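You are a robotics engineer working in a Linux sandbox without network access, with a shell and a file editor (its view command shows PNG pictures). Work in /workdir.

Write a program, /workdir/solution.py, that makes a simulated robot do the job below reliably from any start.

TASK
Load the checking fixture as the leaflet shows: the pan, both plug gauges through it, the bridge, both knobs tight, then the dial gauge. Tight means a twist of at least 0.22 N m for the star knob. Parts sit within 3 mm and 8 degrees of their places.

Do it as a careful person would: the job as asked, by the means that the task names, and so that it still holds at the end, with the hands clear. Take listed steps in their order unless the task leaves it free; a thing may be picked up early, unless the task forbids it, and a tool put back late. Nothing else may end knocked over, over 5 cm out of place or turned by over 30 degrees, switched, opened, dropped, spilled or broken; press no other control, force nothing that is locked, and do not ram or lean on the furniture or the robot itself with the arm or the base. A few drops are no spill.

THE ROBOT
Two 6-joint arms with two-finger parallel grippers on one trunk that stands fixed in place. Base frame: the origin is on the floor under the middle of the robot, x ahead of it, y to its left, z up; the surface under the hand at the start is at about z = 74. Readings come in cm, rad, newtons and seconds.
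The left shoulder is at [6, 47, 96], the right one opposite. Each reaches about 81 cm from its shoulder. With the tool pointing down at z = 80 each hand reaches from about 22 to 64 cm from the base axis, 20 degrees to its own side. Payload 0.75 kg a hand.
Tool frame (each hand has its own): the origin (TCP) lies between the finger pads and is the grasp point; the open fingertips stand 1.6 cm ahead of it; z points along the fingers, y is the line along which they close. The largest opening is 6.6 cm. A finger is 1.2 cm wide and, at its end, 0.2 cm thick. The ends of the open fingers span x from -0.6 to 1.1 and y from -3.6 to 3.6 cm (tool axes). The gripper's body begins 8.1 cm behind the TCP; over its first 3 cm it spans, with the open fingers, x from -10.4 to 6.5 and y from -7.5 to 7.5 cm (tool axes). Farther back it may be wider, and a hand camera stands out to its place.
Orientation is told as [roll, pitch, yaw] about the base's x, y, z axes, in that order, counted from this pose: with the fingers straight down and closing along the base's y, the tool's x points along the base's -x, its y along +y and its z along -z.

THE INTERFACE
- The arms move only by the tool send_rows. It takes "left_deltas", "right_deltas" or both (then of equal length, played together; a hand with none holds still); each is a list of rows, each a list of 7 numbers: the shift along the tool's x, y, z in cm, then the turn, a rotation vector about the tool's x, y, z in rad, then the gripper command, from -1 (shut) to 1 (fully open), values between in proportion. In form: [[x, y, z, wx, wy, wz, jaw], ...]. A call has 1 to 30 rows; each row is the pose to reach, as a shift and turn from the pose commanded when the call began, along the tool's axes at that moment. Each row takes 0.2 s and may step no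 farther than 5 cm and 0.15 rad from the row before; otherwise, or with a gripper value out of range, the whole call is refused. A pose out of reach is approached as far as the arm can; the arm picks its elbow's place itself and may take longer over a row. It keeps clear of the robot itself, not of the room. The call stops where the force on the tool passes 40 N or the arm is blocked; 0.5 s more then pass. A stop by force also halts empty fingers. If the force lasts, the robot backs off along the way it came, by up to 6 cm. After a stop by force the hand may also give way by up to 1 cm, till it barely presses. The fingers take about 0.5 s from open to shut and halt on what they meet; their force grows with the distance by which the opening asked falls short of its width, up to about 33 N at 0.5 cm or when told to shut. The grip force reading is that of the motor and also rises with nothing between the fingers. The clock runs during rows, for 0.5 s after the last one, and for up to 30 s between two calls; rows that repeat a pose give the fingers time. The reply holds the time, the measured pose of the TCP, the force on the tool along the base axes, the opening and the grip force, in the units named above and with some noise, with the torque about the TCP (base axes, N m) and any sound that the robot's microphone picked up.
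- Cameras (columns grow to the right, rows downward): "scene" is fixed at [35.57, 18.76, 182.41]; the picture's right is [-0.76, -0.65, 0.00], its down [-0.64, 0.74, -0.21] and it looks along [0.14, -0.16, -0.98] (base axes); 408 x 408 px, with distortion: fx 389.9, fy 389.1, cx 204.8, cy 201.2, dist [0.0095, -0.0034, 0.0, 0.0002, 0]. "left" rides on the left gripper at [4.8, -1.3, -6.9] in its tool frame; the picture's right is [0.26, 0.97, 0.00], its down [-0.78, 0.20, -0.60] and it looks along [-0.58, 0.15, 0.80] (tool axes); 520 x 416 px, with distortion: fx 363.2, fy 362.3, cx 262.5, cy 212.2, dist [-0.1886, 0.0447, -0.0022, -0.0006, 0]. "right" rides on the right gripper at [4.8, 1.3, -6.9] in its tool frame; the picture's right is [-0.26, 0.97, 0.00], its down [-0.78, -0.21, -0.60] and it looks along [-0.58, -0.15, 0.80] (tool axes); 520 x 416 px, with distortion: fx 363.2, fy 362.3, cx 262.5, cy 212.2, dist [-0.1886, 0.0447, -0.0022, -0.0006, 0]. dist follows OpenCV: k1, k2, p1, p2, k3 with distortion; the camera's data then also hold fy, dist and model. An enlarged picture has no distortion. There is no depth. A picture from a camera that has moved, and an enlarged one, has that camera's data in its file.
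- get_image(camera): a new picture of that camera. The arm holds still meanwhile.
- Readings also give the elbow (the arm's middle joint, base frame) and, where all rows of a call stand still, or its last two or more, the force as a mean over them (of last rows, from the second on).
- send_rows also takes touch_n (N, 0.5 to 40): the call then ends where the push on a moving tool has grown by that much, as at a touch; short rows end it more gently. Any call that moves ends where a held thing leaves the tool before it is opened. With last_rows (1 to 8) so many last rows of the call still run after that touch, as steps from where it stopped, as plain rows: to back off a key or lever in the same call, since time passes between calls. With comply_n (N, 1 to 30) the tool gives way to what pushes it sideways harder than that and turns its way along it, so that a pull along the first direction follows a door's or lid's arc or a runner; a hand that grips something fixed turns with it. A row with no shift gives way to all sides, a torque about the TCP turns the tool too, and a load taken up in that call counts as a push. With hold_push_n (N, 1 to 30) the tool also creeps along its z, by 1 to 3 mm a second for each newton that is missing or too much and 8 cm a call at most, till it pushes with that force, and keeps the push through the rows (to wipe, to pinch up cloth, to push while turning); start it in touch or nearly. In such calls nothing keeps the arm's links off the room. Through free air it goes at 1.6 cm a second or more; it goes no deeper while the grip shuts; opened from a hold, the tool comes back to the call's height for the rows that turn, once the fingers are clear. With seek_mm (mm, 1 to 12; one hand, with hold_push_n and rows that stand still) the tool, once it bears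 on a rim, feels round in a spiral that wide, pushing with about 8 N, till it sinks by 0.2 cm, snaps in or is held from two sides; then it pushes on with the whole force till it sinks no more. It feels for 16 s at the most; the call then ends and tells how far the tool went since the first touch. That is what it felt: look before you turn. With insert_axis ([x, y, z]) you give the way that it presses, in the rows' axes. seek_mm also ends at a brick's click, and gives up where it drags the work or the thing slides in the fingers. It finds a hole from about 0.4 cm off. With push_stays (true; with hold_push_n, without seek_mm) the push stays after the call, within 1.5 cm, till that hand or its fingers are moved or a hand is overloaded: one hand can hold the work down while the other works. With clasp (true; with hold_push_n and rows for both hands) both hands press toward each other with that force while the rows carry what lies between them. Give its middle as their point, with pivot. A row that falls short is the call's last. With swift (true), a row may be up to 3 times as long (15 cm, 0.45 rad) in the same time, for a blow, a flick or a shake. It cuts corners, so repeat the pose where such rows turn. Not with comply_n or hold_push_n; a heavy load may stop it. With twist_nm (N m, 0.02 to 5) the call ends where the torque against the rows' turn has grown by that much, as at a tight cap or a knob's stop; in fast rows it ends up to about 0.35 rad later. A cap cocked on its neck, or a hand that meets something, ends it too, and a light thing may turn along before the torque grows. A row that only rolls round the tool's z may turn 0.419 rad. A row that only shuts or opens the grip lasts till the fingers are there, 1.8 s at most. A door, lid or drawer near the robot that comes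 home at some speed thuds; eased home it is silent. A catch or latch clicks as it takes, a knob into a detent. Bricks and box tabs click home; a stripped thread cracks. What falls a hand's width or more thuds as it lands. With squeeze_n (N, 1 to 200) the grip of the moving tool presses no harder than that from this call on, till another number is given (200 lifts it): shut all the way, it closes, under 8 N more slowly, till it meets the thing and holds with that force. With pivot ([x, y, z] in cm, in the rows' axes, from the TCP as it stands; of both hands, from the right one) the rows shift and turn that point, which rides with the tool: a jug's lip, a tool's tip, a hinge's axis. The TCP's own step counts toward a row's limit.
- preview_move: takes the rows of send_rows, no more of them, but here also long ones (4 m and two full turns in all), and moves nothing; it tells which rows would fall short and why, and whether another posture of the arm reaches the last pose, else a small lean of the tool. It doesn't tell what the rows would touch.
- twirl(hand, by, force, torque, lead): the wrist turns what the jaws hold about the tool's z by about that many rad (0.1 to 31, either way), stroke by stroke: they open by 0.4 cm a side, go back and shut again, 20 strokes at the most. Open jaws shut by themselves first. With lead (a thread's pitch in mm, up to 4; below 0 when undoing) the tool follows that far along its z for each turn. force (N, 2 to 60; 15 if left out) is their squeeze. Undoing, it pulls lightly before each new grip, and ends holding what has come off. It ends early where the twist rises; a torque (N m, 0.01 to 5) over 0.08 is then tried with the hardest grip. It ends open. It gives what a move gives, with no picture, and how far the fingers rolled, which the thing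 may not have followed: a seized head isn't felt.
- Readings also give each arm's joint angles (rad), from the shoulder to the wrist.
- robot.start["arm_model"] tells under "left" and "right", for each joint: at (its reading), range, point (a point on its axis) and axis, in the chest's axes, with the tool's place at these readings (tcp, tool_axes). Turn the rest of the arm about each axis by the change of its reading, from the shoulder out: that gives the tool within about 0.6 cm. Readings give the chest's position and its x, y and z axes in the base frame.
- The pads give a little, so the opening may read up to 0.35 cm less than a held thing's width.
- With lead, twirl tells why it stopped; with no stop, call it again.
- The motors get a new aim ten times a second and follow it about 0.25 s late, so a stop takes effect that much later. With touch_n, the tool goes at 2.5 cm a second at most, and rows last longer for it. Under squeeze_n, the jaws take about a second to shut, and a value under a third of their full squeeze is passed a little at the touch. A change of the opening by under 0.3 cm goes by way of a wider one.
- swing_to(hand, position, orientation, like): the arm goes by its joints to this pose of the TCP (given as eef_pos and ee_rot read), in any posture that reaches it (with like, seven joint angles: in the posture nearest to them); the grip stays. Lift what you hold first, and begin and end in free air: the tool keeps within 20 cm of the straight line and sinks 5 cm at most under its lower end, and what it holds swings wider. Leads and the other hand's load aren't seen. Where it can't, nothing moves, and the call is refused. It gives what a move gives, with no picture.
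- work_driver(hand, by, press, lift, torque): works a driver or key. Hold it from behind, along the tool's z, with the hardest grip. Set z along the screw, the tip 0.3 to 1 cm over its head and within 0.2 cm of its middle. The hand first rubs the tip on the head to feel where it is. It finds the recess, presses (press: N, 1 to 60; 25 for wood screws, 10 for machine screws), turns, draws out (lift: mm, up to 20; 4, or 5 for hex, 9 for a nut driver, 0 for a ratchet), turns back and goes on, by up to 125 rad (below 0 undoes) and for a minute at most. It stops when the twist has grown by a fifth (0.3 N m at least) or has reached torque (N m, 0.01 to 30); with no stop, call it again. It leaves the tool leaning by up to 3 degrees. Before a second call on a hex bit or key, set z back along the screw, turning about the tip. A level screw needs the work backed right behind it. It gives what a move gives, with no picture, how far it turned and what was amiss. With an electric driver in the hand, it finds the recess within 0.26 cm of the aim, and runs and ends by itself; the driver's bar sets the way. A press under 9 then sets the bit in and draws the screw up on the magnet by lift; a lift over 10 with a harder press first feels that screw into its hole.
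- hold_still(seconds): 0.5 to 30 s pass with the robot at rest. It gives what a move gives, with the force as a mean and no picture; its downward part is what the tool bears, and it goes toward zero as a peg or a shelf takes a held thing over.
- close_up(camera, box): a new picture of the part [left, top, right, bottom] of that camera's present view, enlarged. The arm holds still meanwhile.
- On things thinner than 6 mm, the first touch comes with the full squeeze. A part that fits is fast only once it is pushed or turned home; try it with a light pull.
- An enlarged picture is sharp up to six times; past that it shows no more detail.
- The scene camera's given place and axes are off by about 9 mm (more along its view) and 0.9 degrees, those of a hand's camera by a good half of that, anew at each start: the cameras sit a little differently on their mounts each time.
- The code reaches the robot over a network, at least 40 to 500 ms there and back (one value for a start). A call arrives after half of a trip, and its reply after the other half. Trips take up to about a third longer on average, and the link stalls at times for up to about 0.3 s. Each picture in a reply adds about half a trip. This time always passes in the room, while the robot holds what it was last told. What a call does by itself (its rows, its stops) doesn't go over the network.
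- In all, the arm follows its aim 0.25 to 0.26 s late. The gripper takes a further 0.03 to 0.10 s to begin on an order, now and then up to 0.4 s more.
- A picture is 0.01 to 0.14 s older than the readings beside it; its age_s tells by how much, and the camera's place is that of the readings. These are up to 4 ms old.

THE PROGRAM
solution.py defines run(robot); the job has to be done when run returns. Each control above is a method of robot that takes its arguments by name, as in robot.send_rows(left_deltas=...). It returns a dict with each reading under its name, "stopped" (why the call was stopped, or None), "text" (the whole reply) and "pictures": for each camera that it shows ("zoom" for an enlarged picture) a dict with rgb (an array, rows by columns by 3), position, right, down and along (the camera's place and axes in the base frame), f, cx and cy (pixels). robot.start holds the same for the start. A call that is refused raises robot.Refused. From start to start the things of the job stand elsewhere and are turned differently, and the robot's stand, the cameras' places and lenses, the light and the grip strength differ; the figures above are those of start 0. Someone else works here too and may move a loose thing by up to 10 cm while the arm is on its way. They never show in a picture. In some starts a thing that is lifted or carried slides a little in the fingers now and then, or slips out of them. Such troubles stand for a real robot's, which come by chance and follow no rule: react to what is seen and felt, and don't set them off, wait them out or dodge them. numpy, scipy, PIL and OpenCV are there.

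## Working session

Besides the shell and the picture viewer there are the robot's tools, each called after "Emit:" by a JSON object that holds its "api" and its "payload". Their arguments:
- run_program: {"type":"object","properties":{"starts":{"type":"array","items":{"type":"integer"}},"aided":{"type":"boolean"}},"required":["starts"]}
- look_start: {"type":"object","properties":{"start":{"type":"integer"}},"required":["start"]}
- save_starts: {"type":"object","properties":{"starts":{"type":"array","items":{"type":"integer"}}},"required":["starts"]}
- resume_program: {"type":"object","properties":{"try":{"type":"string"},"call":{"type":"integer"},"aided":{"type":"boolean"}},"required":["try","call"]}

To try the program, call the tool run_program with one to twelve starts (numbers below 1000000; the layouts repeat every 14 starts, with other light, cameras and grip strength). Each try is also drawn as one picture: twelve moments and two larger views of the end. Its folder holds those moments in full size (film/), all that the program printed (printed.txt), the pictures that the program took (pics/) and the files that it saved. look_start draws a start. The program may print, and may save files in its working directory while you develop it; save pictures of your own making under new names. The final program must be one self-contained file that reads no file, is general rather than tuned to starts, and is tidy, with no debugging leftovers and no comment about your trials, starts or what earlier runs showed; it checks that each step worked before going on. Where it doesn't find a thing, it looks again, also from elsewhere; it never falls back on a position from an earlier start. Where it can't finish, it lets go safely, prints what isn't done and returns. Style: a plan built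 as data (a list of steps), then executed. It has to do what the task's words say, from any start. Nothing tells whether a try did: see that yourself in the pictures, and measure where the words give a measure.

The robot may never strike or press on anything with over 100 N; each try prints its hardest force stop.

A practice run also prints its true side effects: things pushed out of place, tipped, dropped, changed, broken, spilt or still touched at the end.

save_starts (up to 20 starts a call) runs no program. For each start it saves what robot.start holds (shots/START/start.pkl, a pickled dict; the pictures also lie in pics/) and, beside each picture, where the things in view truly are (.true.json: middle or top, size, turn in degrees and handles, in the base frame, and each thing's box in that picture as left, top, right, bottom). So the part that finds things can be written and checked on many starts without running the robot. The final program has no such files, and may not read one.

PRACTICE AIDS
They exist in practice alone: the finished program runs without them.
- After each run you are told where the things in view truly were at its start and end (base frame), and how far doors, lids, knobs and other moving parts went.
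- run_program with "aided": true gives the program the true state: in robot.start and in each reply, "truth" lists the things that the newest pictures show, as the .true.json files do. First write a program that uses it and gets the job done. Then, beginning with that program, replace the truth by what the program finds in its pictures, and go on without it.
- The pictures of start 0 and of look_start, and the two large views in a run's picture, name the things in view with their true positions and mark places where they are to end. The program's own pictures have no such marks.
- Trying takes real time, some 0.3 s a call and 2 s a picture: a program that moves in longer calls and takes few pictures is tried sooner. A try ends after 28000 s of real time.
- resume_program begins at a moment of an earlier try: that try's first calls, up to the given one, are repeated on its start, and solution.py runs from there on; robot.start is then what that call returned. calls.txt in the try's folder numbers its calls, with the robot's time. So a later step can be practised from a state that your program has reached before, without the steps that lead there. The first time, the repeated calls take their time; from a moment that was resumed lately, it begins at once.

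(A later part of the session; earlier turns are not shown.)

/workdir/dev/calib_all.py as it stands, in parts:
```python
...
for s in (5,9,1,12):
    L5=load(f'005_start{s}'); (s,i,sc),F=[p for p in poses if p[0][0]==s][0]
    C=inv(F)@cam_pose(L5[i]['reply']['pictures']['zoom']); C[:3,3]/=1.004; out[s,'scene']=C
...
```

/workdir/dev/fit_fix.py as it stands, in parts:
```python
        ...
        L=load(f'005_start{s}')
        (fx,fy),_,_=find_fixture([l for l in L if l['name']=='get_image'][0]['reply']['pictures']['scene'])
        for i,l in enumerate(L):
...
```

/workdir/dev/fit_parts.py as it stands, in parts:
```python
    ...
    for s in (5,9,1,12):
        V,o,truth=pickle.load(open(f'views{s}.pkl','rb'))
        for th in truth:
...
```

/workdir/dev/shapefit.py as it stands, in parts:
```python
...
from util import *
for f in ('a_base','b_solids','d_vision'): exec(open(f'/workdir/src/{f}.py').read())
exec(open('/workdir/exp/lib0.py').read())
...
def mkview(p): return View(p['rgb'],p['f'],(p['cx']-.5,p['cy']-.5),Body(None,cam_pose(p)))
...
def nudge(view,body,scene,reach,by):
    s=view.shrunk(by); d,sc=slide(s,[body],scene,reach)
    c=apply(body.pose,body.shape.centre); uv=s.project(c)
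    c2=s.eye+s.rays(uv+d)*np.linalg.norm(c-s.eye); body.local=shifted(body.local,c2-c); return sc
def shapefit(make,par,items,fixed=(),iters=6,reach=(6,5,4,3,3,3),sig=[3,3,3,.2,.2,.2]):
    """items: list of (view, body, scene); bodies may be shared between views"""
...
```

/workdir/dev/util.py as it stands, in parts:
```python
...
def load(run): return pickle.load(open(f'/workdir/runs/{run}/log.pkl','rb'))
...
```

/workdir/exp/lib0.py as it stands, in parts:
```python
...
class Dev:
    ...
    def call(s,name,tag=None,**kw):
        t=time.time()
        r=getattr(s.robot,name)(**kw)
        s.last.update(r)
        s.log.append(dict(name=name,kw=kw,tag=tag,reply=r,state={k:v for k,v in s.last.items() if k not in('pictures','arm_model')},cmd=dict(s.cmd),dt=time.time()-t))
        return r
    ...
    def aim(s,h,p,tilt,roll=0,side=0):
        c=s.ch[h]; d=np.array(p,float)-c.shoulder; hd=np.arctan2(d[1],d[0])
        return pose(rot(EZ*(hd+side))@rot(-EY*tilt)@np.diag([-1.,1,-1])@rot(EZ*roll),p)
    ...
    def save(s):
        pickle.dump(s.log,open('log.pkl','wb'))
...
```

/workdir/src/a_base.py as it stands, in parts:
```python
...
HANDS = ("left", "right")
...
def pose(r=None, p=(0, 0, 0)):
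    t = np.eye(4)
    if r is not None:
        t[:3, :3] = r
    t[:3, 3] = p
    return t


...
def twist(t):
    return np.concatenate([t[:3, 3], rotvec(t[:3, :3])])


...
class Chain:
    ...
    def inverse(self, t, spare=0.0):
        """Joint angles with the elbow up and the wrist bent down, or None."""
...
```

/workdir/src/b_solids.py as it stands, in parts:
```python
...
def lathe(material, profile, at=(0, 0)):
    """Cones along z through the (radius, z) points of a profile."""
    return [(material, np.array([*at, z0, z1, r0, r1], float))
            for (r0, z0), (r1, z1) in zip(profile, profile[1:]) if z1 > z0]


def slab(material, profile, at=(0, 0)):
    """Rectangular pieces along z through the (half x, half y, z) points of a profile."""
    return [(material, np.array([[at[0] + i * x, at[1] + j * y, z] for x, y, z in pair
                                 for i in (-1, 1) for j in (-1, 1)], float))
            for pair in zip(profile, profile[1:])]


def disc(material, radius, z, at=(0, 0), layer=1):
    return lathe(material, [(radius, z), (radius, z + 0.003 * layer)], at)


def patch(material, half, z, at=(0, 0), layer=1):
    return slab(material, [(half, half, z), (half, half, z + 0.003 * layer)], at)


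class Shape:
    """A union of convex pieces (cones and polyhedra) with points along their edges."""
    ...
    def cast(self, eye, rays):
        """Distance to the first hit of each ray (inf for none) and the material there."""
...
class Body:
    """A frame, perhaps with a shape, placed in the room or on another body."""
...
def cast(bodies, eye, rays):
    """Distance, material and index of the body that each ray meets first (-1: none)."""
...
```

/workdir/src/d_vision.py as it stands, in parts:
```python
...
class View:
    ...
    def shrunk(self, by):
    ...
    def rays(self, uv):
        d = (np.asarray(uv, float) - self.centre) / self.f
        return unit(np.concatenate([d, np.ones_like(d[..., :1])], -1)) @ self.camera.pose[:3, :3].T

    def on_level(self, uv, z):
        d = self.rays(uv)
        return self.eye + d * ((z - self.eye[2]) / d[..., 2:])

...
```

View /workdir/dev/t.png

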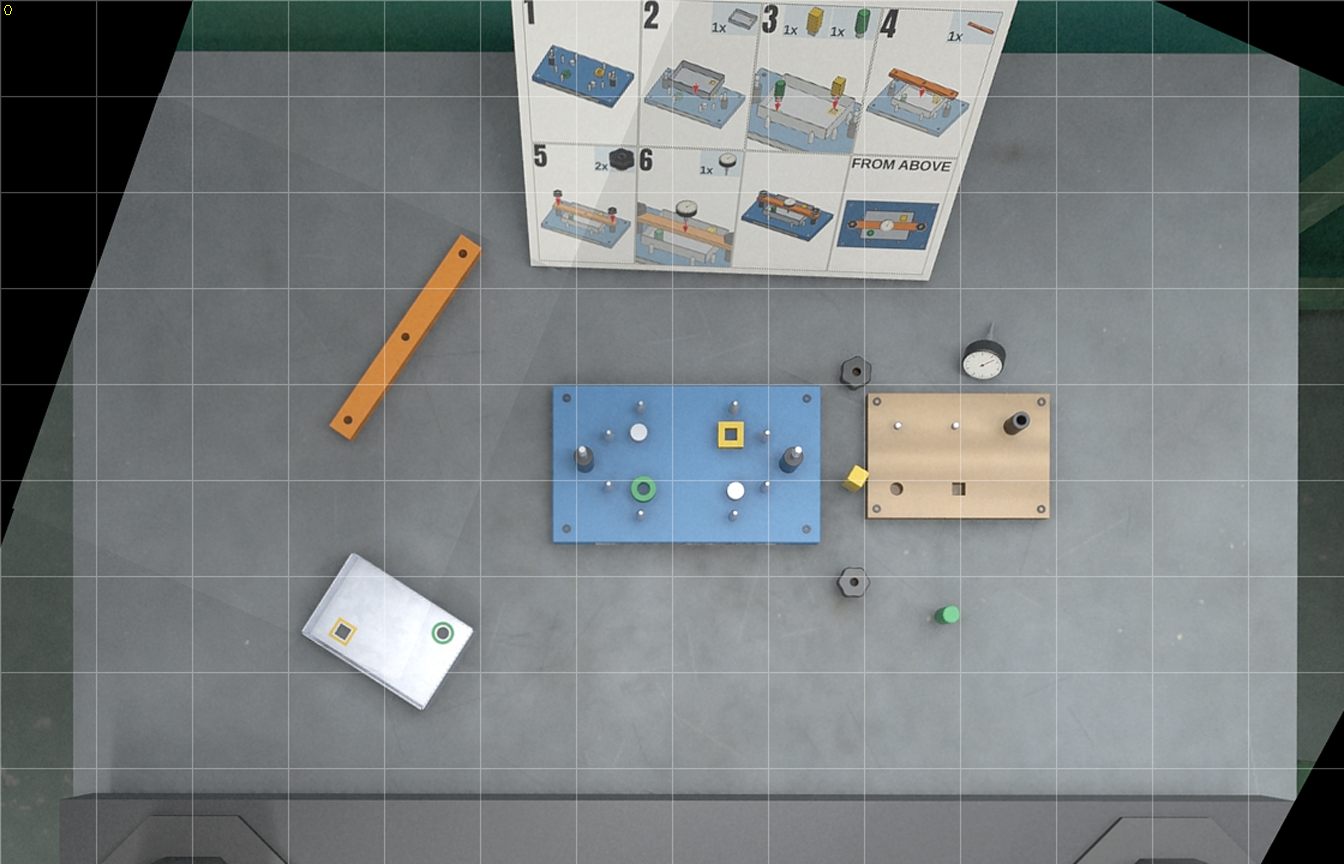

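```bash
cd /workdir
cat > src/c_things.py <<'E'


# ---------------------------------------------------------------- the things of the job
TABLE = 74.0
ROUND_AT, SQUARE_AT = (-2.8, 4.5), (2.8, -4.5)      # the bushes, and the holes in the pan
STUD_Y, BUSH_TOP, POST_TOP, STUD_TOP = 10.6, 3.18, 6.0, 8.6
PAN_FLOOR, BRIDGE_TOP = 0.2, 1.2
PAD = np.array([0.3, 0.0, 1.0])                     # middle of the fingertips' pads in the tool frame
SIDES = (-1, 1)


def square(profile):
    return [(r, r, z) for r, z in profile]


def block(material, x, y, z):
    return [(material, np.array([[a, b, c] for a in x for b in y for c in z], float))]


def fixture_pieces():
    top = 1.98
    pieces = slab("blue", [(8.14, 13.945, 0), (8.14, 13.945, top - 0.06), (8.08, 13.885, top)])
    pieces += lathe("green", [(1.27, top), (1.27, BUSH_TOP)], ROUND_AT) + disc("hole", 0.635, BUSH_TOP, ROUND_AT)
    pieces += slab("yellow", square([(1.29, top), (1.29, BUSH_TOP)]), SQUARE_AT)
    pieces += patch("hole", 0.635, BUSH_TOP, SQUARE_AT)
    for i in SIDES:
        pieces += lathe("black", [(0.98, top), (0.98, POST_TOP)], (0, i * STUD_Y))
        pieces += lathe("steel", [(0.39, POST_TOP), (0.39, STUD_TOP - 0.2), (0.3, STUD_TOP)], (0, i * STUD_Y))
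        pieces += lathe("steel", [(0.855, top), (0.855, BUSH_TOP)], (3.0 * i, 5.0 * i))
        for j in SIDES:
            pieces += lathe("any", [(0.43, top), (0.43, top + 0.1)], (6.805 * i, 12.505 * j))
            for at in ((5.57 * i, 4.8 * j), (2.6 * i, 8.07 * j)):
                pieces += lathe("steel", [(0.49, top), (0.49, 3.82), (0.17, 4.8)], at)
    return pieces


def rack_pieces():
    pieces = slab("wood", [(6.4, 9.4, 0), (6.4, 9.4, 1.6)])
    pieces += lathe("black", [(0.85, 1.6), (0.85, 5.6)], (2.8, -6.0)) + disc("hole", 0.5, 5.6, (2.8, -6.0))
    pieces += disc("hole", 0.7, 1.6, (-3.4, 6.4)) + patch("hole", 0.7, 1.6, (-3.4, 0.0))
    for y in (0.4, 6.4):
        pieces += lathe("steel", [(0.35, 1.6), (0.35, 2.3)], (2.8, y))
    for i in SIDES:
        for j in SIDES:
            pieces += lathe("black", [(0.43, 1.6), (0.43, 1.7)], (5.5 * i, 8.5 * j))
    return pieces


def pan_pieces():
    pieces = slab("steel", [(5.0, 7.5, 0), (5.0, 7.5, PAN_FLOOR)])
    for i in SIDES:
        pieces += block("steel", (4.8 * i, 5.0 * i), (-7.5, 7.5), (0, 2.8))
        pieces += block("steel", (-5.0, 5.0), (7.3 * i, 7.5 * i), (0, 2.8))
    for layer, (material, r) in enumerate((("green", 1.185), ("steel", 0.865), ("any", 0.635)), 1):
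        pieces += disc(material, r, PAN_FLOOR, ROUND_AT, layer)
    for layer, (material, r) in enumerate((("yellow", 1.145), ("steel", 0.835), ("any", 0.645)), 1):
        pieces += patch(material, r, PAN_FLOOR, SQUARE_AT, layer)
    return pieces


def bridge_pieces():
    pieces = slab("orange", [(1.295, 12.2, 0.015), (1.295, 12.2, BRIDGE_TOP - 0.015)])
    for y, r in ((-STUD_Y, 0.44), (0, 0.41), (STUD_Y, 0.44)):
        pieces += disc("hole", r, BRIDGE_TOP - 0.015, (0, y)) + disc("hole", r, 0.012, (0, y))
    return pieces


def knob_pieces():
    def grip(r):
        return [(r - 0.18, 0.8), (r, 0.96), (r, 1.86), (r - 0.1, 1.98)]
    pieces = lathe("brass", [(0.853, 0), (0.853, 0.8)]) + lathe("black", grip(1.537))
    pieces += disc("hole", 0.44, 1.98) + disc("hole", 0.44, -0.003)
    for a in np.arange(6) * np.pi / 3:
        pieces += lathe("black", grip(0.705), (0.995 * np.cos(a), 0.995 * np.sin(a)))
    return pieces


def dial_pieces():
    stem = [(0.1, 0), (0.2, 0.18), (0.2, 1.8), (0.29, 1.8), (0.4, 1.9), (0.4, 3.78), (0.7, 3.78), (0.7, 4.38)]
    case = [(1.955, 4.38), (2.1, 4.525), (2.1, 5.865), (1.965, 6.0)]
    return lathe("steel", stem) + lathe("black", case) + disc("white", 1.914, 6.0)


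def finger_pieces(side):
    """A finger as stacked sections (z, x from, x to, y from, y to), y counted from its tip's inner edge."""
    sections = [(1.583, -0.185, 0.818, 0.0, 0.175), (-3.0, -1.87, 1.72, 0.482, 2.23), (-3.7, -2.15, 1.85, 0.53, 2.5),
                (-4.6, -2.5, 2.62, 0.68, 2.65), (-5.2, -2.7, 2.73, 0.72, 2.72), (-7.3, -2.0, 2.3, 0.75, 2.75)]
    rings = [[[x, side * y, z] for x in (x0, x1) for y in (y0, y1)] for z, x0, x1, y0, y1 in sections]
    return [("finger", np.array(a + b)) for a, b in zip(rings, rings[1:])]


PIN = [(0.48, 0), (0.6, 0.12), (0.6, 1.2)]
PALM_PIECES = (block("any", (-2.1, 2.1), (-7.7, 7.7), (-10.2, -7.3)) + block("any", (-4.0, 3.6), (-3.6, 3.6), (-22, -8.5))
               + block("any", (-11.3, -4.0), (-2.6, 2.6), (-14.0, -9.3)))
LENS_PIECES = block("any", (2.1, 6.6), (-2.6, 2.6), (-9.6, -7.0))
FINGERS = {side: Shape(finger_pieces(side), 0.2) for side in SIDES}
PALM = Shape(PALM_PIECES, 1.0)
FOREARM = Shape(block("any", (-3.5, 3.5), (-4.5, 4.5), (-32, 2)), 1.5)
FIXTURE = Shape(fixture_pieces(), 0.3)
RACK = Shape(rack_pieces(), 0.3)
LEAFLET = Shape([("white", np.array([[x, 21.0 * i, z] for x, z in ((0, 0), (13.0, 26.6), (24.0, 0)) for i in SIDES]))], 0.6)
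STAND = Shape(block("any", (-20, 19.5), (-66, 66), (TABLE, TABLE + 10)), 3.0)
SHAPES = {
    "pan": Shape(pan_pieces(), 0.25),
    "round plug gauge": Shape(lathe("steel", PIN) + lathe("green", [(0.83, 1.2), (0.892, 1.27), (0.892, 4.3), (0.8, 4.4)]), 0.2),
    "square plug gauge": Shape(slab("steel", square(PIN)) + slab("yellow", square([(0.824, 1.2), (0.824, 4.33), (0.76, 4.4)])), 0.2),
    "bridge": Shape(bridge_pieces(), 0.2),
    "star knob": Shape(knob_pieces(), 0.2),
    "dial gauge": Shape(dial_pieces(), 0.2),
}
E
cat > exp/e5.py <<'E'

def swing(D,h,T):
    e=Rotation.from_matrix(T[:3,:3]@np.diag([-1.,1,-1])).as_euler('xyz'); q=D.ch[h].inverse(T)
    D.cmd[h]=T; return D.call('swing_to',tag='swing',hand=h,position=T[:3,3].tolist(),orientation=e.tolist(),like=np.insert(q,2,0).tolist())
def run(robot):
    D=Dev(robot)
    try:
        for h in HANDS: swing(D,h,D.aim(h,[24,-66*D.ch[h].sign,102],0))
        D.call('close_up',camera='scene',box=[0,0,408,408],tag='whole')
        for x in range(6):
            for y in range(6): D.call('close_up',camera='scene',box=[x*68,y*68,x*68+68,y*68+68],tag='mosaic')
    finally: D.save()
E
cat src/a_base.py exp/lib0.py exp/e5.py > solution.py
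cd dev; sed -i "s/for f in ('a_base','b_solids','d_vision')/for f in ('a_base','b_solids','c_things','d_vision')/" shapefit.py
cat > fit_rack.py <<'E'
from shapefit import *
def make(p):
    g=type('P',(),p)
    s=slab('wood',[(g.X,g.Y,0),(g.X,g.Y,1.6)])+lathe('black',[(g.tr,1.6),(g.tr,g.tz)],(g.tx,g.ty))+disc('hole',g.th,g.tz,(g.tx,g.ty))
    s+=disc('hole',g.hr,1.6,(g.hx,g.hy))+patch('hole',g.sr,1.6,(g.hx,g.sy))
    for y in(g.p0,g.p1): s+=lathe('steel',[(g.pr,1.6),(g.pr,g.pz)],(g.px,y))
    for i in SIDES:
        for j in SIDES: s+=lathe('black',[(.43,1.6),(.43,1.7)],(g.cx*i,g.cy*j))
    return Shape(s,.3)
par=dict(X=6.4,Y=9.4,tr=.85,tz=5.6,tx=2.8,ty=-6.,th=.5,hr=.7,hx=-3.4,hy=6.4,sr=.7,sy=0.,p0=.4,p1=6.4,pr=.35,pz=2.3,px=2.8,cx=5.5,cy=8.5)
items=[]; col={}
for s in (5,9,1,12):
    V,o,truth=pickle.load(open(f'views{s}.pkl','rb')); vs=[]
    for d in V:
        v=mkview(d['pic']); v.camera.local=d['cam']
        if d['h']=='right' and d['tag']!='fingers' and (v.like[MAT['wood']]>.6).mean()>.04: vs.append(v)
        if d['tag']=='fix' or (d['tag']=='kin' and d['i']%5==0):
            uv=np.mgrid[2:v.size[0]:4,2:v.size[1]:4].reshape(2,-1).T; m=cast([Body(FIXTURE)],v.eye,v.rays(uv))[1]
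            for n in('table','blue','green','yellow'):
                if (m==MAT[n]).sum()>5: col.setdefault((s,d['h']),{}).setdefault(n,[]).append(np.median(v.chroma[uv[m==MAT[n],1],uv[m==MAT[n],0]],0))
    L=load(f'005_start{s}'); v=mkview([l for l in L if l['name']=='get_image'][0]['reply']['pictures']['scene']); v.camera.local=V[0]['cam']
    P=v.on_level(np.argwhere(v.like[MAT['wood']]>.6)[:,::-1],1.6); P=P[(abs(P[:,0])<12)&(P[:,1]<-14)&(P[:,1]>-45)]
    b=Body(make(par),pose(None,[*P.mean(0)[:2],0])); nudge(v,b,[],8,1); fit([(v,b)],[],{b:[1,1,.01,.001,.001,.1]},(4,3))
    fit([(x.shrunk(3),b) for x in vs],[],{b:[1,1,.01,.001,.001,.1]},(8,5)); print(s,twist(b.local),len(vs)); items+=[(x.shrunk(2),b,[]) for x in vs]
for k in range(2): shapefit(make,par,items,reach=(12,9,6,4,3,3),sig=[1,1,.01,.001,.001,.1])
for k,c in col.items(): print(k,{n:np.median(x,0).round(2).tolist() for n,x in c.items()}.__repr__().replace('000000','')[:0],' '.join(f'{n} {np.median(x,0).round(2)}' for n,x in c.items()))
E
OMP_NUM_THREADS=1 timeout 500 python3 fit_rack.py
```

```text
5 [  0.671 -28.452   0.246  -0.001  -0.     -0.016] 17
9 [  0.585 -28.456   0.172   0.     -0.      0.006] 5
1 [  0.731 -28.482   0.21   -0.003  -0.001  -0.007] 22
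12 [  0.652 -28.472   0.173  -0.     -0.001   0.   ] 4
support 0.511 X=6.489 Y=9.467 tr=0.796(±0.02) tz=5.682(±0.08) tx=2.952(±0.03) ty=-5.627(±0.02) th=0.714(±0.09) hr=0.660 hx=-3.496 hy=6.459 sr=0.686 sy=-0.033 p0=0.465 p1=6.482 pr=0.330 pz=2.201(±0.01) px=3.007 cx=5.591 cy=8.585
support 0.525 X=6.492 Y=9.475 tr=0.863 tz=5.609(±0.09) tx=3.041(±0.01) ty=-5.498 th=0.769(±0.10) hr=0.660 hx=-3.500 hy=6.464 sr=0.686 sy=-0.029 p0=0.474 p1=6.480 pr=0.334 pz=2.200(±0.01) px=3.008 cx=5.595 cy=8.585
(5, 'scene')  table [-0.07  0.04] blue [-0.41  0.34] green [-0.64 -0.35] yellow [ 0.13 -0.83]
(5, 'left')  table [-0.03  0.01] blue [-0.42  0.33] green [-0.68 -0.35] yellow [ 0.15 -0.83]
(5, 'right')  table [-0.08  0.07] blue [-0.47  0.38] green [-0.82 -0.31] yellow [ 0.11 -0.9 ]
(9, 'scene')  table [-0.08  0.04] blue [-0.41  0.32] green [-0.64 -0.33] yellow [ 0.11 -0.79]
(9, 'left')  table [-0.09  0.05] blue [-0.49  0.36] green [-0.72 -0.32] yellow [ 0.05 -0.74]
(9, 'right')  table [-0.1   0.03] blue [-0.53  0.36] green [-0.84 -0.37] yellow [ 0.09 -0.88]
(1, 'scene')  table [-0.09  0.04] blue [-0.45  0.32] green [-0.66 -0.35] yellow [ 0.11 -0.85]
(1, 'left')  table [-0.08  0.01] blue [-0.51  0.33] green [-0.78 -0.36] yellow [ 0.09 -0.83]
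(1, 'right')  table [-0.09  0.01] blue [-0.53  0.33] green [-0.84 -0.36] yellow [ 0.11 -0.9 ]
(12, 'scene')  table [ 0.03 -0.02] blue [-0.32  0.28] green [-0.56 -0.44] yellow [ 0.21 -0.87]
(12, 'left')  table [-0.01  0.01] blue [-0.42  0.34] green [-0.71 -0.38] yellow [ 0.17 -0.94]
(12, 'right')  table [-0.08  0.04] blue [-0.51  0.38] green [-0.79 -0.33] yellow [ 0.12 -0.96]
```

Emit:
{"api": "run_program", "payload": {"starts": [14,16,17,18,7,21,20,25], "aided": true}}

```text
start 14: the program ran to its end; ended at 25 s after 39 calls; force stops 0; side effects: none; picture: runs/008_start14/film.png
truly, at the start (base frame, cm): cover pan middle [38.1, 19.7, 75.4], turned 51.0 degrees; round plug gauge middle [38.4, -17.1, 76.2], turned -150.0 degrees; square plug gauge middle [71.6, -21.3, 76.2], turned -119.0 degrees; clamp bridge middle [62.3, 34.4, 74.6], turned 80.0 degrees; dial gauge middle [59.0, -28.4, 77.7], turned 121.0 degrees; star knob middle [48.2, -31.8, 75.0], turned -22.0 degrees; star knob middle [48.8, -17.2, 75.0], turned -9.0 degrees
truly, at the end (base frame, cm): cover pan middle [38.1, 19.7, 75.4], turned 51.0 degrees; round plug gauge middle [38.4, -17.1, 76.2], turned -150.0 degrees; square plug gauge middle [71.6, -21.3, 76.2], turned -119.0 degrees; clamp bridge middle [62.3, 34.4, 74.6], turned 80.0 degrees; dial gauge middle [59.0, -28.4, 77.7], turned 121.0 degrees; star knob middle [48.2, -31.8, 75.0], turned -22.0 degrees; star knob middle [48.8, -17.2, 75.0], turned -9.0 degrees

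start 16: the program ran to its end; ended at 17 s after 39 calls; force stops 0; side effects: none; picture: runs/008_start16/film.png
truly, at the start (base frame, cm): cover pan middle [36.1, 15.0, 75.4], turned 77.0 degrees; round plug gauge middle [43.2, -28.3, 76.2], turned -104.0 degrees; square plug gauge middle [38.9, -34.8, 76.2], turned -29.0 degrees; clamp bridge middle [61.0, 29.8, 74.6], turned 7.0 degrees; dial gauge middle [56.0, -24.8, 76.1], turned -41.0 degrees; star knob middle [51.2, -33.7, 76.6], turned 4.0 degrees; star knob middle [61.4, -41.7, 75.6], turned 94.0 degrees
truly, at the end (base frame, cm): cover pan middle [36.1, 15.0, 75.4], turned 77.0 degrees; round plug gauge middle [43.2, -28.3, 76.2], turned -104.0 degrees; square plug gauge middle [38.9, -34.8, 76.2], turned -29.0 degrees; clamp bridge middle [61.0, 29.8, 74.6], turned 7.0 degrees; dial gauge middle [56.0, -24.8, 76.1], turned -41.0 degrees; star knob middle [51.2, -33.7, 76.6], turned 4.0 degrees; star knob middle [61.4, -41.7, 75.6], turned 94.0 degrees

start 17: the program ran to its end; ended at 10 s after 39 calls; force stops 0; side effects: none; picture: runs/008_start17/film.png
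truly, at the start (base frame, cm): cover pan middle [37.3, 26.8, 75.4], turned 137.0 degrees; round plug gauge middle [63.1, -28.0, 76.2], turned 139.0 degrees; square plug gauge middle [34.5, -34.6, 76.2], turned -139.0 degrees; clamp bridge middle [45.7, 13.8, 74.6], turned -177.0 degrees; dial gauge middle [45.3, -20.9, 76.3], turned -162.0 degrees; star knob middle [63.0, -43.5, 75.0], turned 54.0 degrees; star knob middle [50.4, -35.4, 76.6], turned 90.0 degrees
truly, at the end (base frame, cm): cover pan middle [37.3, 26.8, 75.4], turned 137.0 degrees; round plug gauge middle [63.1, -28.0, 76.2], turned 139.0 degrees; clamp bridge middle [45.7, 13.8, 74.6], turned -177.0 degrees; dial gauge middle [45.3, -20.9, 76.3], turned -162.0 degrees; star knob middle [63.0, -43.5, 75.0], turned 54.0 degrees; star knob middle [50.4, -35.4, 76.6], turned 90.0 degrees

start 18: the program ran to its end; ended at 10 s after 39 calls; force stops 0; side effects: none; picture: runs/008_start18/film.png
truly, at the start (base frame, cm): cover pan middle [43.9, 24.3, 75.4], turned 67.0 degrees; round plug gauge middle [36.4, 3.1, 76.2], turned -119.0 degrees; square plug gauge middle [44.7, -30.1, 76.2], turned -124.0 degrees; clamp bridge middle [57.9, 28.8, 74.6], turned -84.0 degrees; dial gauge middle [42.1, -14.8, 75.3], turned -35.0 degrees; star knob middle [61.7, -0.4, 75.2], turned -82.0 degrees; star knob middle [62.0, -33.0, 75.0], turned -145.0 degrees
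truly, at the end (base frame, cm): cover pan middle [43.9, 24.3, 75.4], turned 67.0 degrees; round plug gauge middle [36.4, 3.1, 76.2], turned -119.0 degrees; square plug gauge middle [44.7, -30.1, 76.2], turned -124.0 degrees; clamp bridge middle [57.9, 28.8, 74.6], turned -84.0 degrees; dial gauge middle [42.1, -14.8, 75.3], turned -35.0 degrees; star knob middle [61.7, -0.4, 75.2], turned -82.0 degrees; star knob middle [62.0, -33.0, 75.0], turned -145.0 degrees

start 7: the program ran to its end; ended at 19 s after 39 calls; force stops 0; side effects: none; picture: runs/008_start7/film.png
truly, at the start (base frame, cm): 
truly, at the end (base frame, cm):

start 21: the program ran to its end; ended at 12 s after 39 calls; force stops 0; side effects: none; picture: runs/008_start21/film.png
truly, at the start (base frame, cm): 
truly, at the end (base frame, cm):

start 20: the program ran to its end; ended at 8 s after 39 calls; force stops 0; side effects: none; picture: runs/008_start20/film.png
truly, at the start (base frame, cm): cover pan middle [44.1, 24.8, 75.4], turned 85.0 degrees; round plug gauge middle [34.1, -26.4, 76.2], turned -8.0 degrees; square plug gauge middle [38.0, -13.9, 76.2], turned -46.0 degrees; clamp bridge middle [59.3, 33.7, 74.6], turned -105.0 degrees; dial gauge middle [59.4, -27.3, 76.1], turned 75.0 degrees; star knob middle [66.4, -32.3, 75.0], turned -87.0 degrees; star knob middle [68.2, -20.0, 75.0], turned -88.0 degrees
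truly, at the end (base frame, cm): cover pan middle [44.1, 24.8, 75.4], turned 85.0 degrees; round plug gauge middle [34.1, -26.4, 76.2], turned -8.0 degrees; square plug gauge middle [38.0, -13.9, 76.2], turned -46.0 degrees; clamp bridge middle [59.3, 33.7, 74.6], turned -105.0 degrees; dial gauge middle [59.4, -27.3, 76.1], turned 75.0 degrees; star knob middle [66.4, -32.3, 75.0], turned -87.0 degrees; star knob middle [68.2, -20.0, 75.0], turned -88.0 degrees

start 25: the program ran to its end; ended at 12 s after 39 calls; force stops 0; side effects: none; picture: runs/008_start25/film.png
truly, at the start (base frame, cm): cover pan middle [37.3, 15.4, 75.4], turned -4.0 degrees; round plug gauge middle [38.9, -21.0, 76.2], turned 65.0 degrees; square plug gauge middle [64.2, -23.7, 76.2], turned 2.0 degrees; clamp bridge middle [42.7, -3.5, 74.6], turned 9.0 degrees; dial gauge middle [45.7, -43.7, 76.1], turned -91.0 degrees; star knob middle [41.2, -33.4, 75.0], turned -148.0 degrees
truly, at the end (base frame, cm): cover pan middle [37.3, 15.4, 75.4], turned -4.0 degrees; round plug gauge middle [38.9, -21.0, 76.2], turned 65.0 degrees; square plug gauge middle [64.2, -23.7, 76.2], turned 2.0 degrees; clamp bridge middle [42.7, -3.5, 74.6], turned 9.0 degrees; dial gauge middle [45.7, -43.7, 76.1], turned -91.0 degrees; star knob middle [48.2, -53.6, 76.6], turned 90.0 degrees; star knob middle [41.2, -33.4, 75.0], turned -148.0 degrees
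```

```bash
cd /workdir && ls && cat src/a_base.py src/b_solids.py
```

```text
dev
exp
pics
runs
shots
solution.py
src
start0
import numpy as np
import cv2
from scipy.spatial import ConvexHull
from scipy.spatial.transform import Rotation
from scipy.optimize import least_squares
from scipy import ndimage

# ---------------------------------------------------------------- geometry (cm, rad)
EX, EY, EZ = np.eye(3)
HANDS = ("left", "right")


def unit(v):
    v = np.asarray(v, float)
    return v / (np.linalg.norm(v, axis=-1, keepdims=True) + 1e-12)


def rot(v):
    return cv2.Rodrigues(np.asarray(v, float).reshape(3, 1))[0]


def rotvec(m):
    v = np.array([m[2, 1] - m[1, 2], m[0, 2] - m[2, 0], m[1, 0] - m[0, 1]]) / 2
    s, c = np.sqrt(v @ v), (m[0, 0] + m[1, 1] + m[2, 2] - 1) / 2
    if c < -0.99:
        return Rotation.from_matrix(m).as_rotvec()
    return v * (np.arctan2(s, c) / s if s > 1e-9 else 1.0)


def pose(r=None, p=(0, 0, 0)):
    t = np.eye(4)
    if r is not None:
        t[:3, :3] = r
    t[:3, 3] = p
    return t


def inv(t):
    return pose(t[:3, :3].T, -t[:3, :3].T @ t[:3, 3])


def twist(t):
    return np.concatenate([t[:3, 3], rotvec(t[:3, :3])])


def apply(t, pts):
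    return np.asarray(pts, float) @ t[:3, :3].T + t[:3, 3]


def shifted(t, d):
    return pose(t[:3, :3], t[:3, 3] + d)


def turned(t, w, about):
    r = rot(w)
    return pose(r @ t[:3, :3], about + r @ (t[:3, 3] - about))


def wrap(a, period=2 * np.pi):
    return (a + period / 2) % period - period / 2


def angle(a, b):
    return float(np.arccos(np.clip(unit(a) @ unit(b), -1, 1)))


def frame(z, y):
    """Axes with the given z and a y as near as may be to the given one."""
    z = unit(z)
    y = unit(y - z * (y @ z))
    return np.column_stack([np.cross(y, z), y, z])


def gap(a, b):
    """Distance and angle between two poses."""
    c = (np.trace(a[:3, :3].T @ b[:3, :3]) - 1) / 2
    return float(np.linalg.norm(a[:3, 3] - b[:3, 3])), float(np.arccos(np.clip(c, -1, 1)))


def between(a, b, s):
    w = rotvec(b[:3, :3] @ a[:3, :3].T)
    return pose(rot(w * s) @ a[:3, :3], a[:3, 3] * (1 - s) + b[:3, 3] * s)


class Chain:
    """Kinematics of one arm: waist, shoulder, elbow and a ball wrist."""
    JOINTS = [0, 1, 3, 4, 5, 6]
    TOOL = np.array([[0.0, 0, 1], [0, 1, 0], [-1, 0, 0]])
    upper, crank, fore, hand = 30.585, 0.196, 30.0, 19.974

    def __init__(self, model, chest):
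        self.sign = np.sign(model["axis"][0][2])
        self.shoulder = np.array(model["point"][1]) + np.round(chest, 1)
        self.low, self.high = np.array(model["range"], float)[self.JOINTS].T

    def links(self, q):
        """Tool pose, and a point and the axis of each joint."""
        s = self.sign
        r0 = rot(EZ * s * q[0])
        a = q[1] + self.crank
        elbow = self.shoulder + r0 @ np.array([np.sin(a), 0, np.cos(a)]) * self.upper
        r2 = r0 @ rot(EY * (q[1] + q[2] - np.pi / 2))
        wrist = elbow + r2[:, 0] * self.fore
        r3 = r2 @ rot(EX * s * q[3])
        r4 = r3 @ rot(EY * q[4])
        r5 = r4 @ rot(EX * s * q[5])
        tool = pose(r5 @ self.TOOL, wrist + r4[:, 0] * self.hand)
        points = np.array([self.shoulder, self.shoulder, elbow, wrist, wrist, wrist])
        axes = np.array([EZ * s, r0[:, 1], r0[:, 1], r2[:, 0] * s, r3[:, 1], r4[:, 0] * s])
        return tool, points, axes

    def forward(self, q):
        return self.links(q)[0]

    def inverse(self, t, spare=0.0):
        """Joint angles with the elbow up and the wrist bent down, or None."""
        s = self.sign
        w = t[:3, 3] - t[:3, 2] * self.hand - self.shoulder
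        d = np.linalg.norm(w)
        if not 15 < d < self.upper + self.fore - spare:
            return None
        heading = np.arctan2(w[1], w[0])
        line = np.arctan2(np.hypot(w[0], w[1]), w[2])
        a = line - np.arccos((self.upper ** 2 + d * d - self.fore ** 2) / (2 * self.upper * d))
        b = line + np.arccos((self.fore ** 2 + d * d - self.upper ** 2) / (2 * self.fore * d))
        m = (rot(EZ * heading) @ rot(EY * (b - np.pi / 2))).T @ t[:3, :3] @ self.TOOL.T
        return np.array([s * heading, a - self.crank, b - a + self.crank, s * np.arctan2(m[1, 0], -m[2, 0]),
                         np.arccos(np.clip(m[0, 0], -1, 1)), s * np.arctan2(m[0, 1], m[0, 2])])


def read_pose(reply, hand):
    r = Rotation.from_euler("xyz", reply[hand + "_ee_rot"]).as_matrix() @ np.diag([-1.0, 1, -1])
    return pose(r, reply[hand + "_eef_pos"])


# ---------------------------------------------------------------- solid models
MATERIALS = ["table", "steel", "white", "black", "finger", "hole", "any",
             "blue", "green", "yellow", "orange", "wood", "brass"]
MAT = {name: i for i, name in enumerate(MATERIALS)}


def lathe(material, profile, at=(0, 0)):
    """Cones along z through the (radius, z) points of a profile."""
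    return [(material, np.array([*at, z0, z1, r0, r1], float))
            for (r0, z0), (r1, z1) in zip(profile, profile[1:]) if z1 > z0]


def slab(material, profile, at=(0, 0)):
    """Rectangular pieces along z through the (half x, half y, z) points of a profile."""
    return [(material, np.array([[at[0] + i * x, at[1] + j * y, z] for x, y, z in pair
                                 for i in (-1, 1) for j in (-1, 1)], float))
            for pair in zip(profile, profile[1:])]


def disc(material, radius, z, at=(0, 0), layer=1):
    return lathe(material, [(radius, z), (radius, z + 0.003 * layer)], at)


def patch(material, half, z, at=(0, 0), layer=1):
    return slab(material, [(half, half, z), (half, half, z + 0.003 * layer)], at)


class Shape:
    """A union of convex pieces (cones and polyhedra) with points along their edges."""

    def __init__(self, pieces, step=0.25):
        self.step = step
        cones = [(m, p) for m, p in pieces if p.ndim == 1]
        hulls = [(m, p) for m, p in pieces if p.ndim == 2]
        self.cones = np.array([p for _, p in cones]).reshape(-1, 6)
        self.material = np.array([MAT[m] for m, _ in cones + hulls])
        planes, edges = [], {}
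        for x, y, z0, z1, r0, r1 in self.cones:
            for r, z in ((r0, z0), (r1, z1))[int(z1 - z0 < 0.02):]:
                a = np.linspace(0, 2 * np.pi, max(10, int(2 * np.pi * r / step)), endpoint=False)
                out = np.column_stack([np.cos(a), np.sin(a), 0 * a])
                edges[x, y, z, r] = ([x, y, z] + r * out, np.cross(EZ, out))
        for _, corners in hulls:
            faces = np.unique(ConvexHull(corners).equations.round(5), axis=0)
            planes.append(faces)
            on = np.abs(corners @ faces[:, :3].T + faces[:, 3]) < 1e-3
            if np.ptp(corners[:, 2]) < 0.02:
                on[corners[:, 2] < corners[:, 2].max()] = False
            for i, j in zip(*np.nonzero(np.triu(on.astype(int) @ on.T >= 2, 1))):
                a, b = corners[i], corners[j]
                length = np.linalg.norm(b - a)
                n = int(round(min(length / step, 8 + length / step / 3)))
                if n:
                    s = (np.arange(n)[:, None] + 0.5) / n
                    edges[tuple((a + b).round(3))] = (a + s * (b - a), np.tile((b - a) / length, (n, 1)))
        most = max([len(p) for p in planes], default=1)
        self.planes = np.array([np.vstack([p, p[[0] * (most - len(p))]]) for p in planes]).reshape(-1, most, 4)
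        self.points = np.vstack([p for p, _ in edges.values()])
        self.tangents = np.vstack([t for _, t in edges.values()])
        self.centre = (self.points.min(0) + self.points.max(0)) / 2
        self.radius = np.linalg.norm(self.points - self.centre, axis=1).max() + step
        counts = np.round((self.cones[:, 3] - self.cones[:, 2]) / step).astype(int)
        self.flanks = np.repeat(self.cones, counts, axis=0)
        self.along = np.concatenate([(np.arange(n) + 0.5) / n for n in counts] + [[]])

    def outline(self, eye):
        """Edge points and their tangents, with the cones' flanks as seen from the eye."""
        x, y, z0, z1, r0, r1 = self.flanks.T
        slope = (r1 - r0) / (z1 - z0)
        c = (r0 + slope * (eye[2] - z0)) / (np.hypot(eye[0] - x, eye[1] - y) + 1e-9)
        ok = np.abs(c) < 1
        r, z = r0 + (r1 - r0) * self.along, z0 + (z1 - z0) * self.along
        points, tangents = [self.points], [self.tangents]
        for side in (-1, 1):
            a = np.arctan2(eye[1] - y, eye[0] - x) + side * np.arccos(np.clip(c, -1, 1))
            points.append(np.column_stack([x + r * np.cos(a), y + r * np.sin(a), z])[ok])
            tangents.append(np.column_stack([slope * np.cos(a), slope * np.sin(a), 1 + 0 * a])[ok])
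        return np.vstack(points), np.vstack(tangents)

    def cast(self, eye, rays):
        """Distance to the first hit of each ray (inf for none) and the material there."""
        hits = []
        with np.errstate(all="ignore"):
            if len(self.cones):
                x, y, z0, z1, r0, r1 = self.cones.T
                dx, dy, dz = (rays[:, i, None] + 1e-12 for i in range(3))
                ta, tb = (z0 - eye[2]) / dz, (z1 - eye[2]) / dz
                ta, tb = np.minimum(ta, tb), np.maximum(ta, tb)
                slope = (r1 - r0) / (z1 - z0)
                ox, oy, r, dr = eye[0] - x, eye[1] - y, r0 + slope * (eye[2] - z0), slope * dz
                a, b, c = dx * dx + dy * dy - dr * dr, ox * dx + oy * dy - r * dr, ox * ox + oy * oy - r * r
                t = (-b - np.sqrt(b * b - a * c)) / a
                t = np.where((t >= ta) & (t <= tb), t, np.inf)
                hits.append(np.where((a * ta + 2 * b) * ta + c <= 0, ta, t))
            if len(self.planes):
                rate = self.planes[..., :3] @ rays.T + 1e-12
                t = -(self.planes[..., :3] @ eye + self.planes[..., 3])[..., None] / rate
                enter, leave = np.where(rate < 0, t, -np.inf).max(1), np.where(rate > 0, t, np.inf).min(1)
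                hits.append(np.where(enter <= leave, enter, np.inf).T)
        hits = np.hstack(hits)
        hits[hits <= 0] = np.inf
        return hits.min(1), self.material[hits.argmin(1)]

    def distance(self, pts):
        """About how far points lie outside the shape (negative inside)."""
        out = np.full(len(pts), np.inf)
        if len(self.cones):
            x, y, z0, z1, r0, r1 = self.cones.T
            z = pts[:, 2:]
            side = np.hypot(pts[:, :1] - x, pts[:, 1:2] - y) - r0 - (r1 - r0) * np.clip((z - z0) / (z1 - z0), 0, 1)
            end = np.maximum(z0 - z, z - z1)
            out = np.where((side > 0) & (end > 0), np.hypot(side, end), np.maximum(side, end)).min(1)
        if len(self.planes):
            out = np.minimum(out, (self.planes[..., :3] @ pts.T + self.planes[..., 3:]).max(1).min(0))
        return out


class Body:
    """A frame, perhaps with a shape, placed in the room or on another body."""

    def __init__(self, shape=None, local=None, parent=None):
        self.shape, self.parent = shape, parent
        self.local = np.eye(4) if local is None else local

    @property
    def pose(self):
        return self.local if self.parent is None else self.parent.pose @ self.local

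    def lineage(self):
        return [self] + ([] if self.parent is None else self.parent.lineage())

    def attach(self, parent):
        t = self.pose
        self.parent, self.local = parent, t if parent is None else inv(parent.pose) @ t


def cast(bodies, eye, rays):
    """Distance, material and index of the body that each ray meets first (-1: none)."""
    depth = np.full(len(rays), np.inf)
    material, which = np.zeros(len(rays), int), np.full(len(rays), -1)
    for k, body in enumerate(bodies):
        t = body.pose
        local_eye, local_rays = (eye - t[:3, 3]) @ t[:3, :3], rays @ t[:3, :3]
        to = body.shape.centre - local_eye
        near = np.nonzero(to @ to - (local_rays @ to) ** 2 < body.shape.radius ** 2)[0]
        if len(near):
            d, m = body.shape.cast(local_eye, local_rays[near])
            first = d < depth[near]
            depth[near[first]], material[near[first]], which[near[first]] = d[first], m[first], k
    return depth, material, which
```

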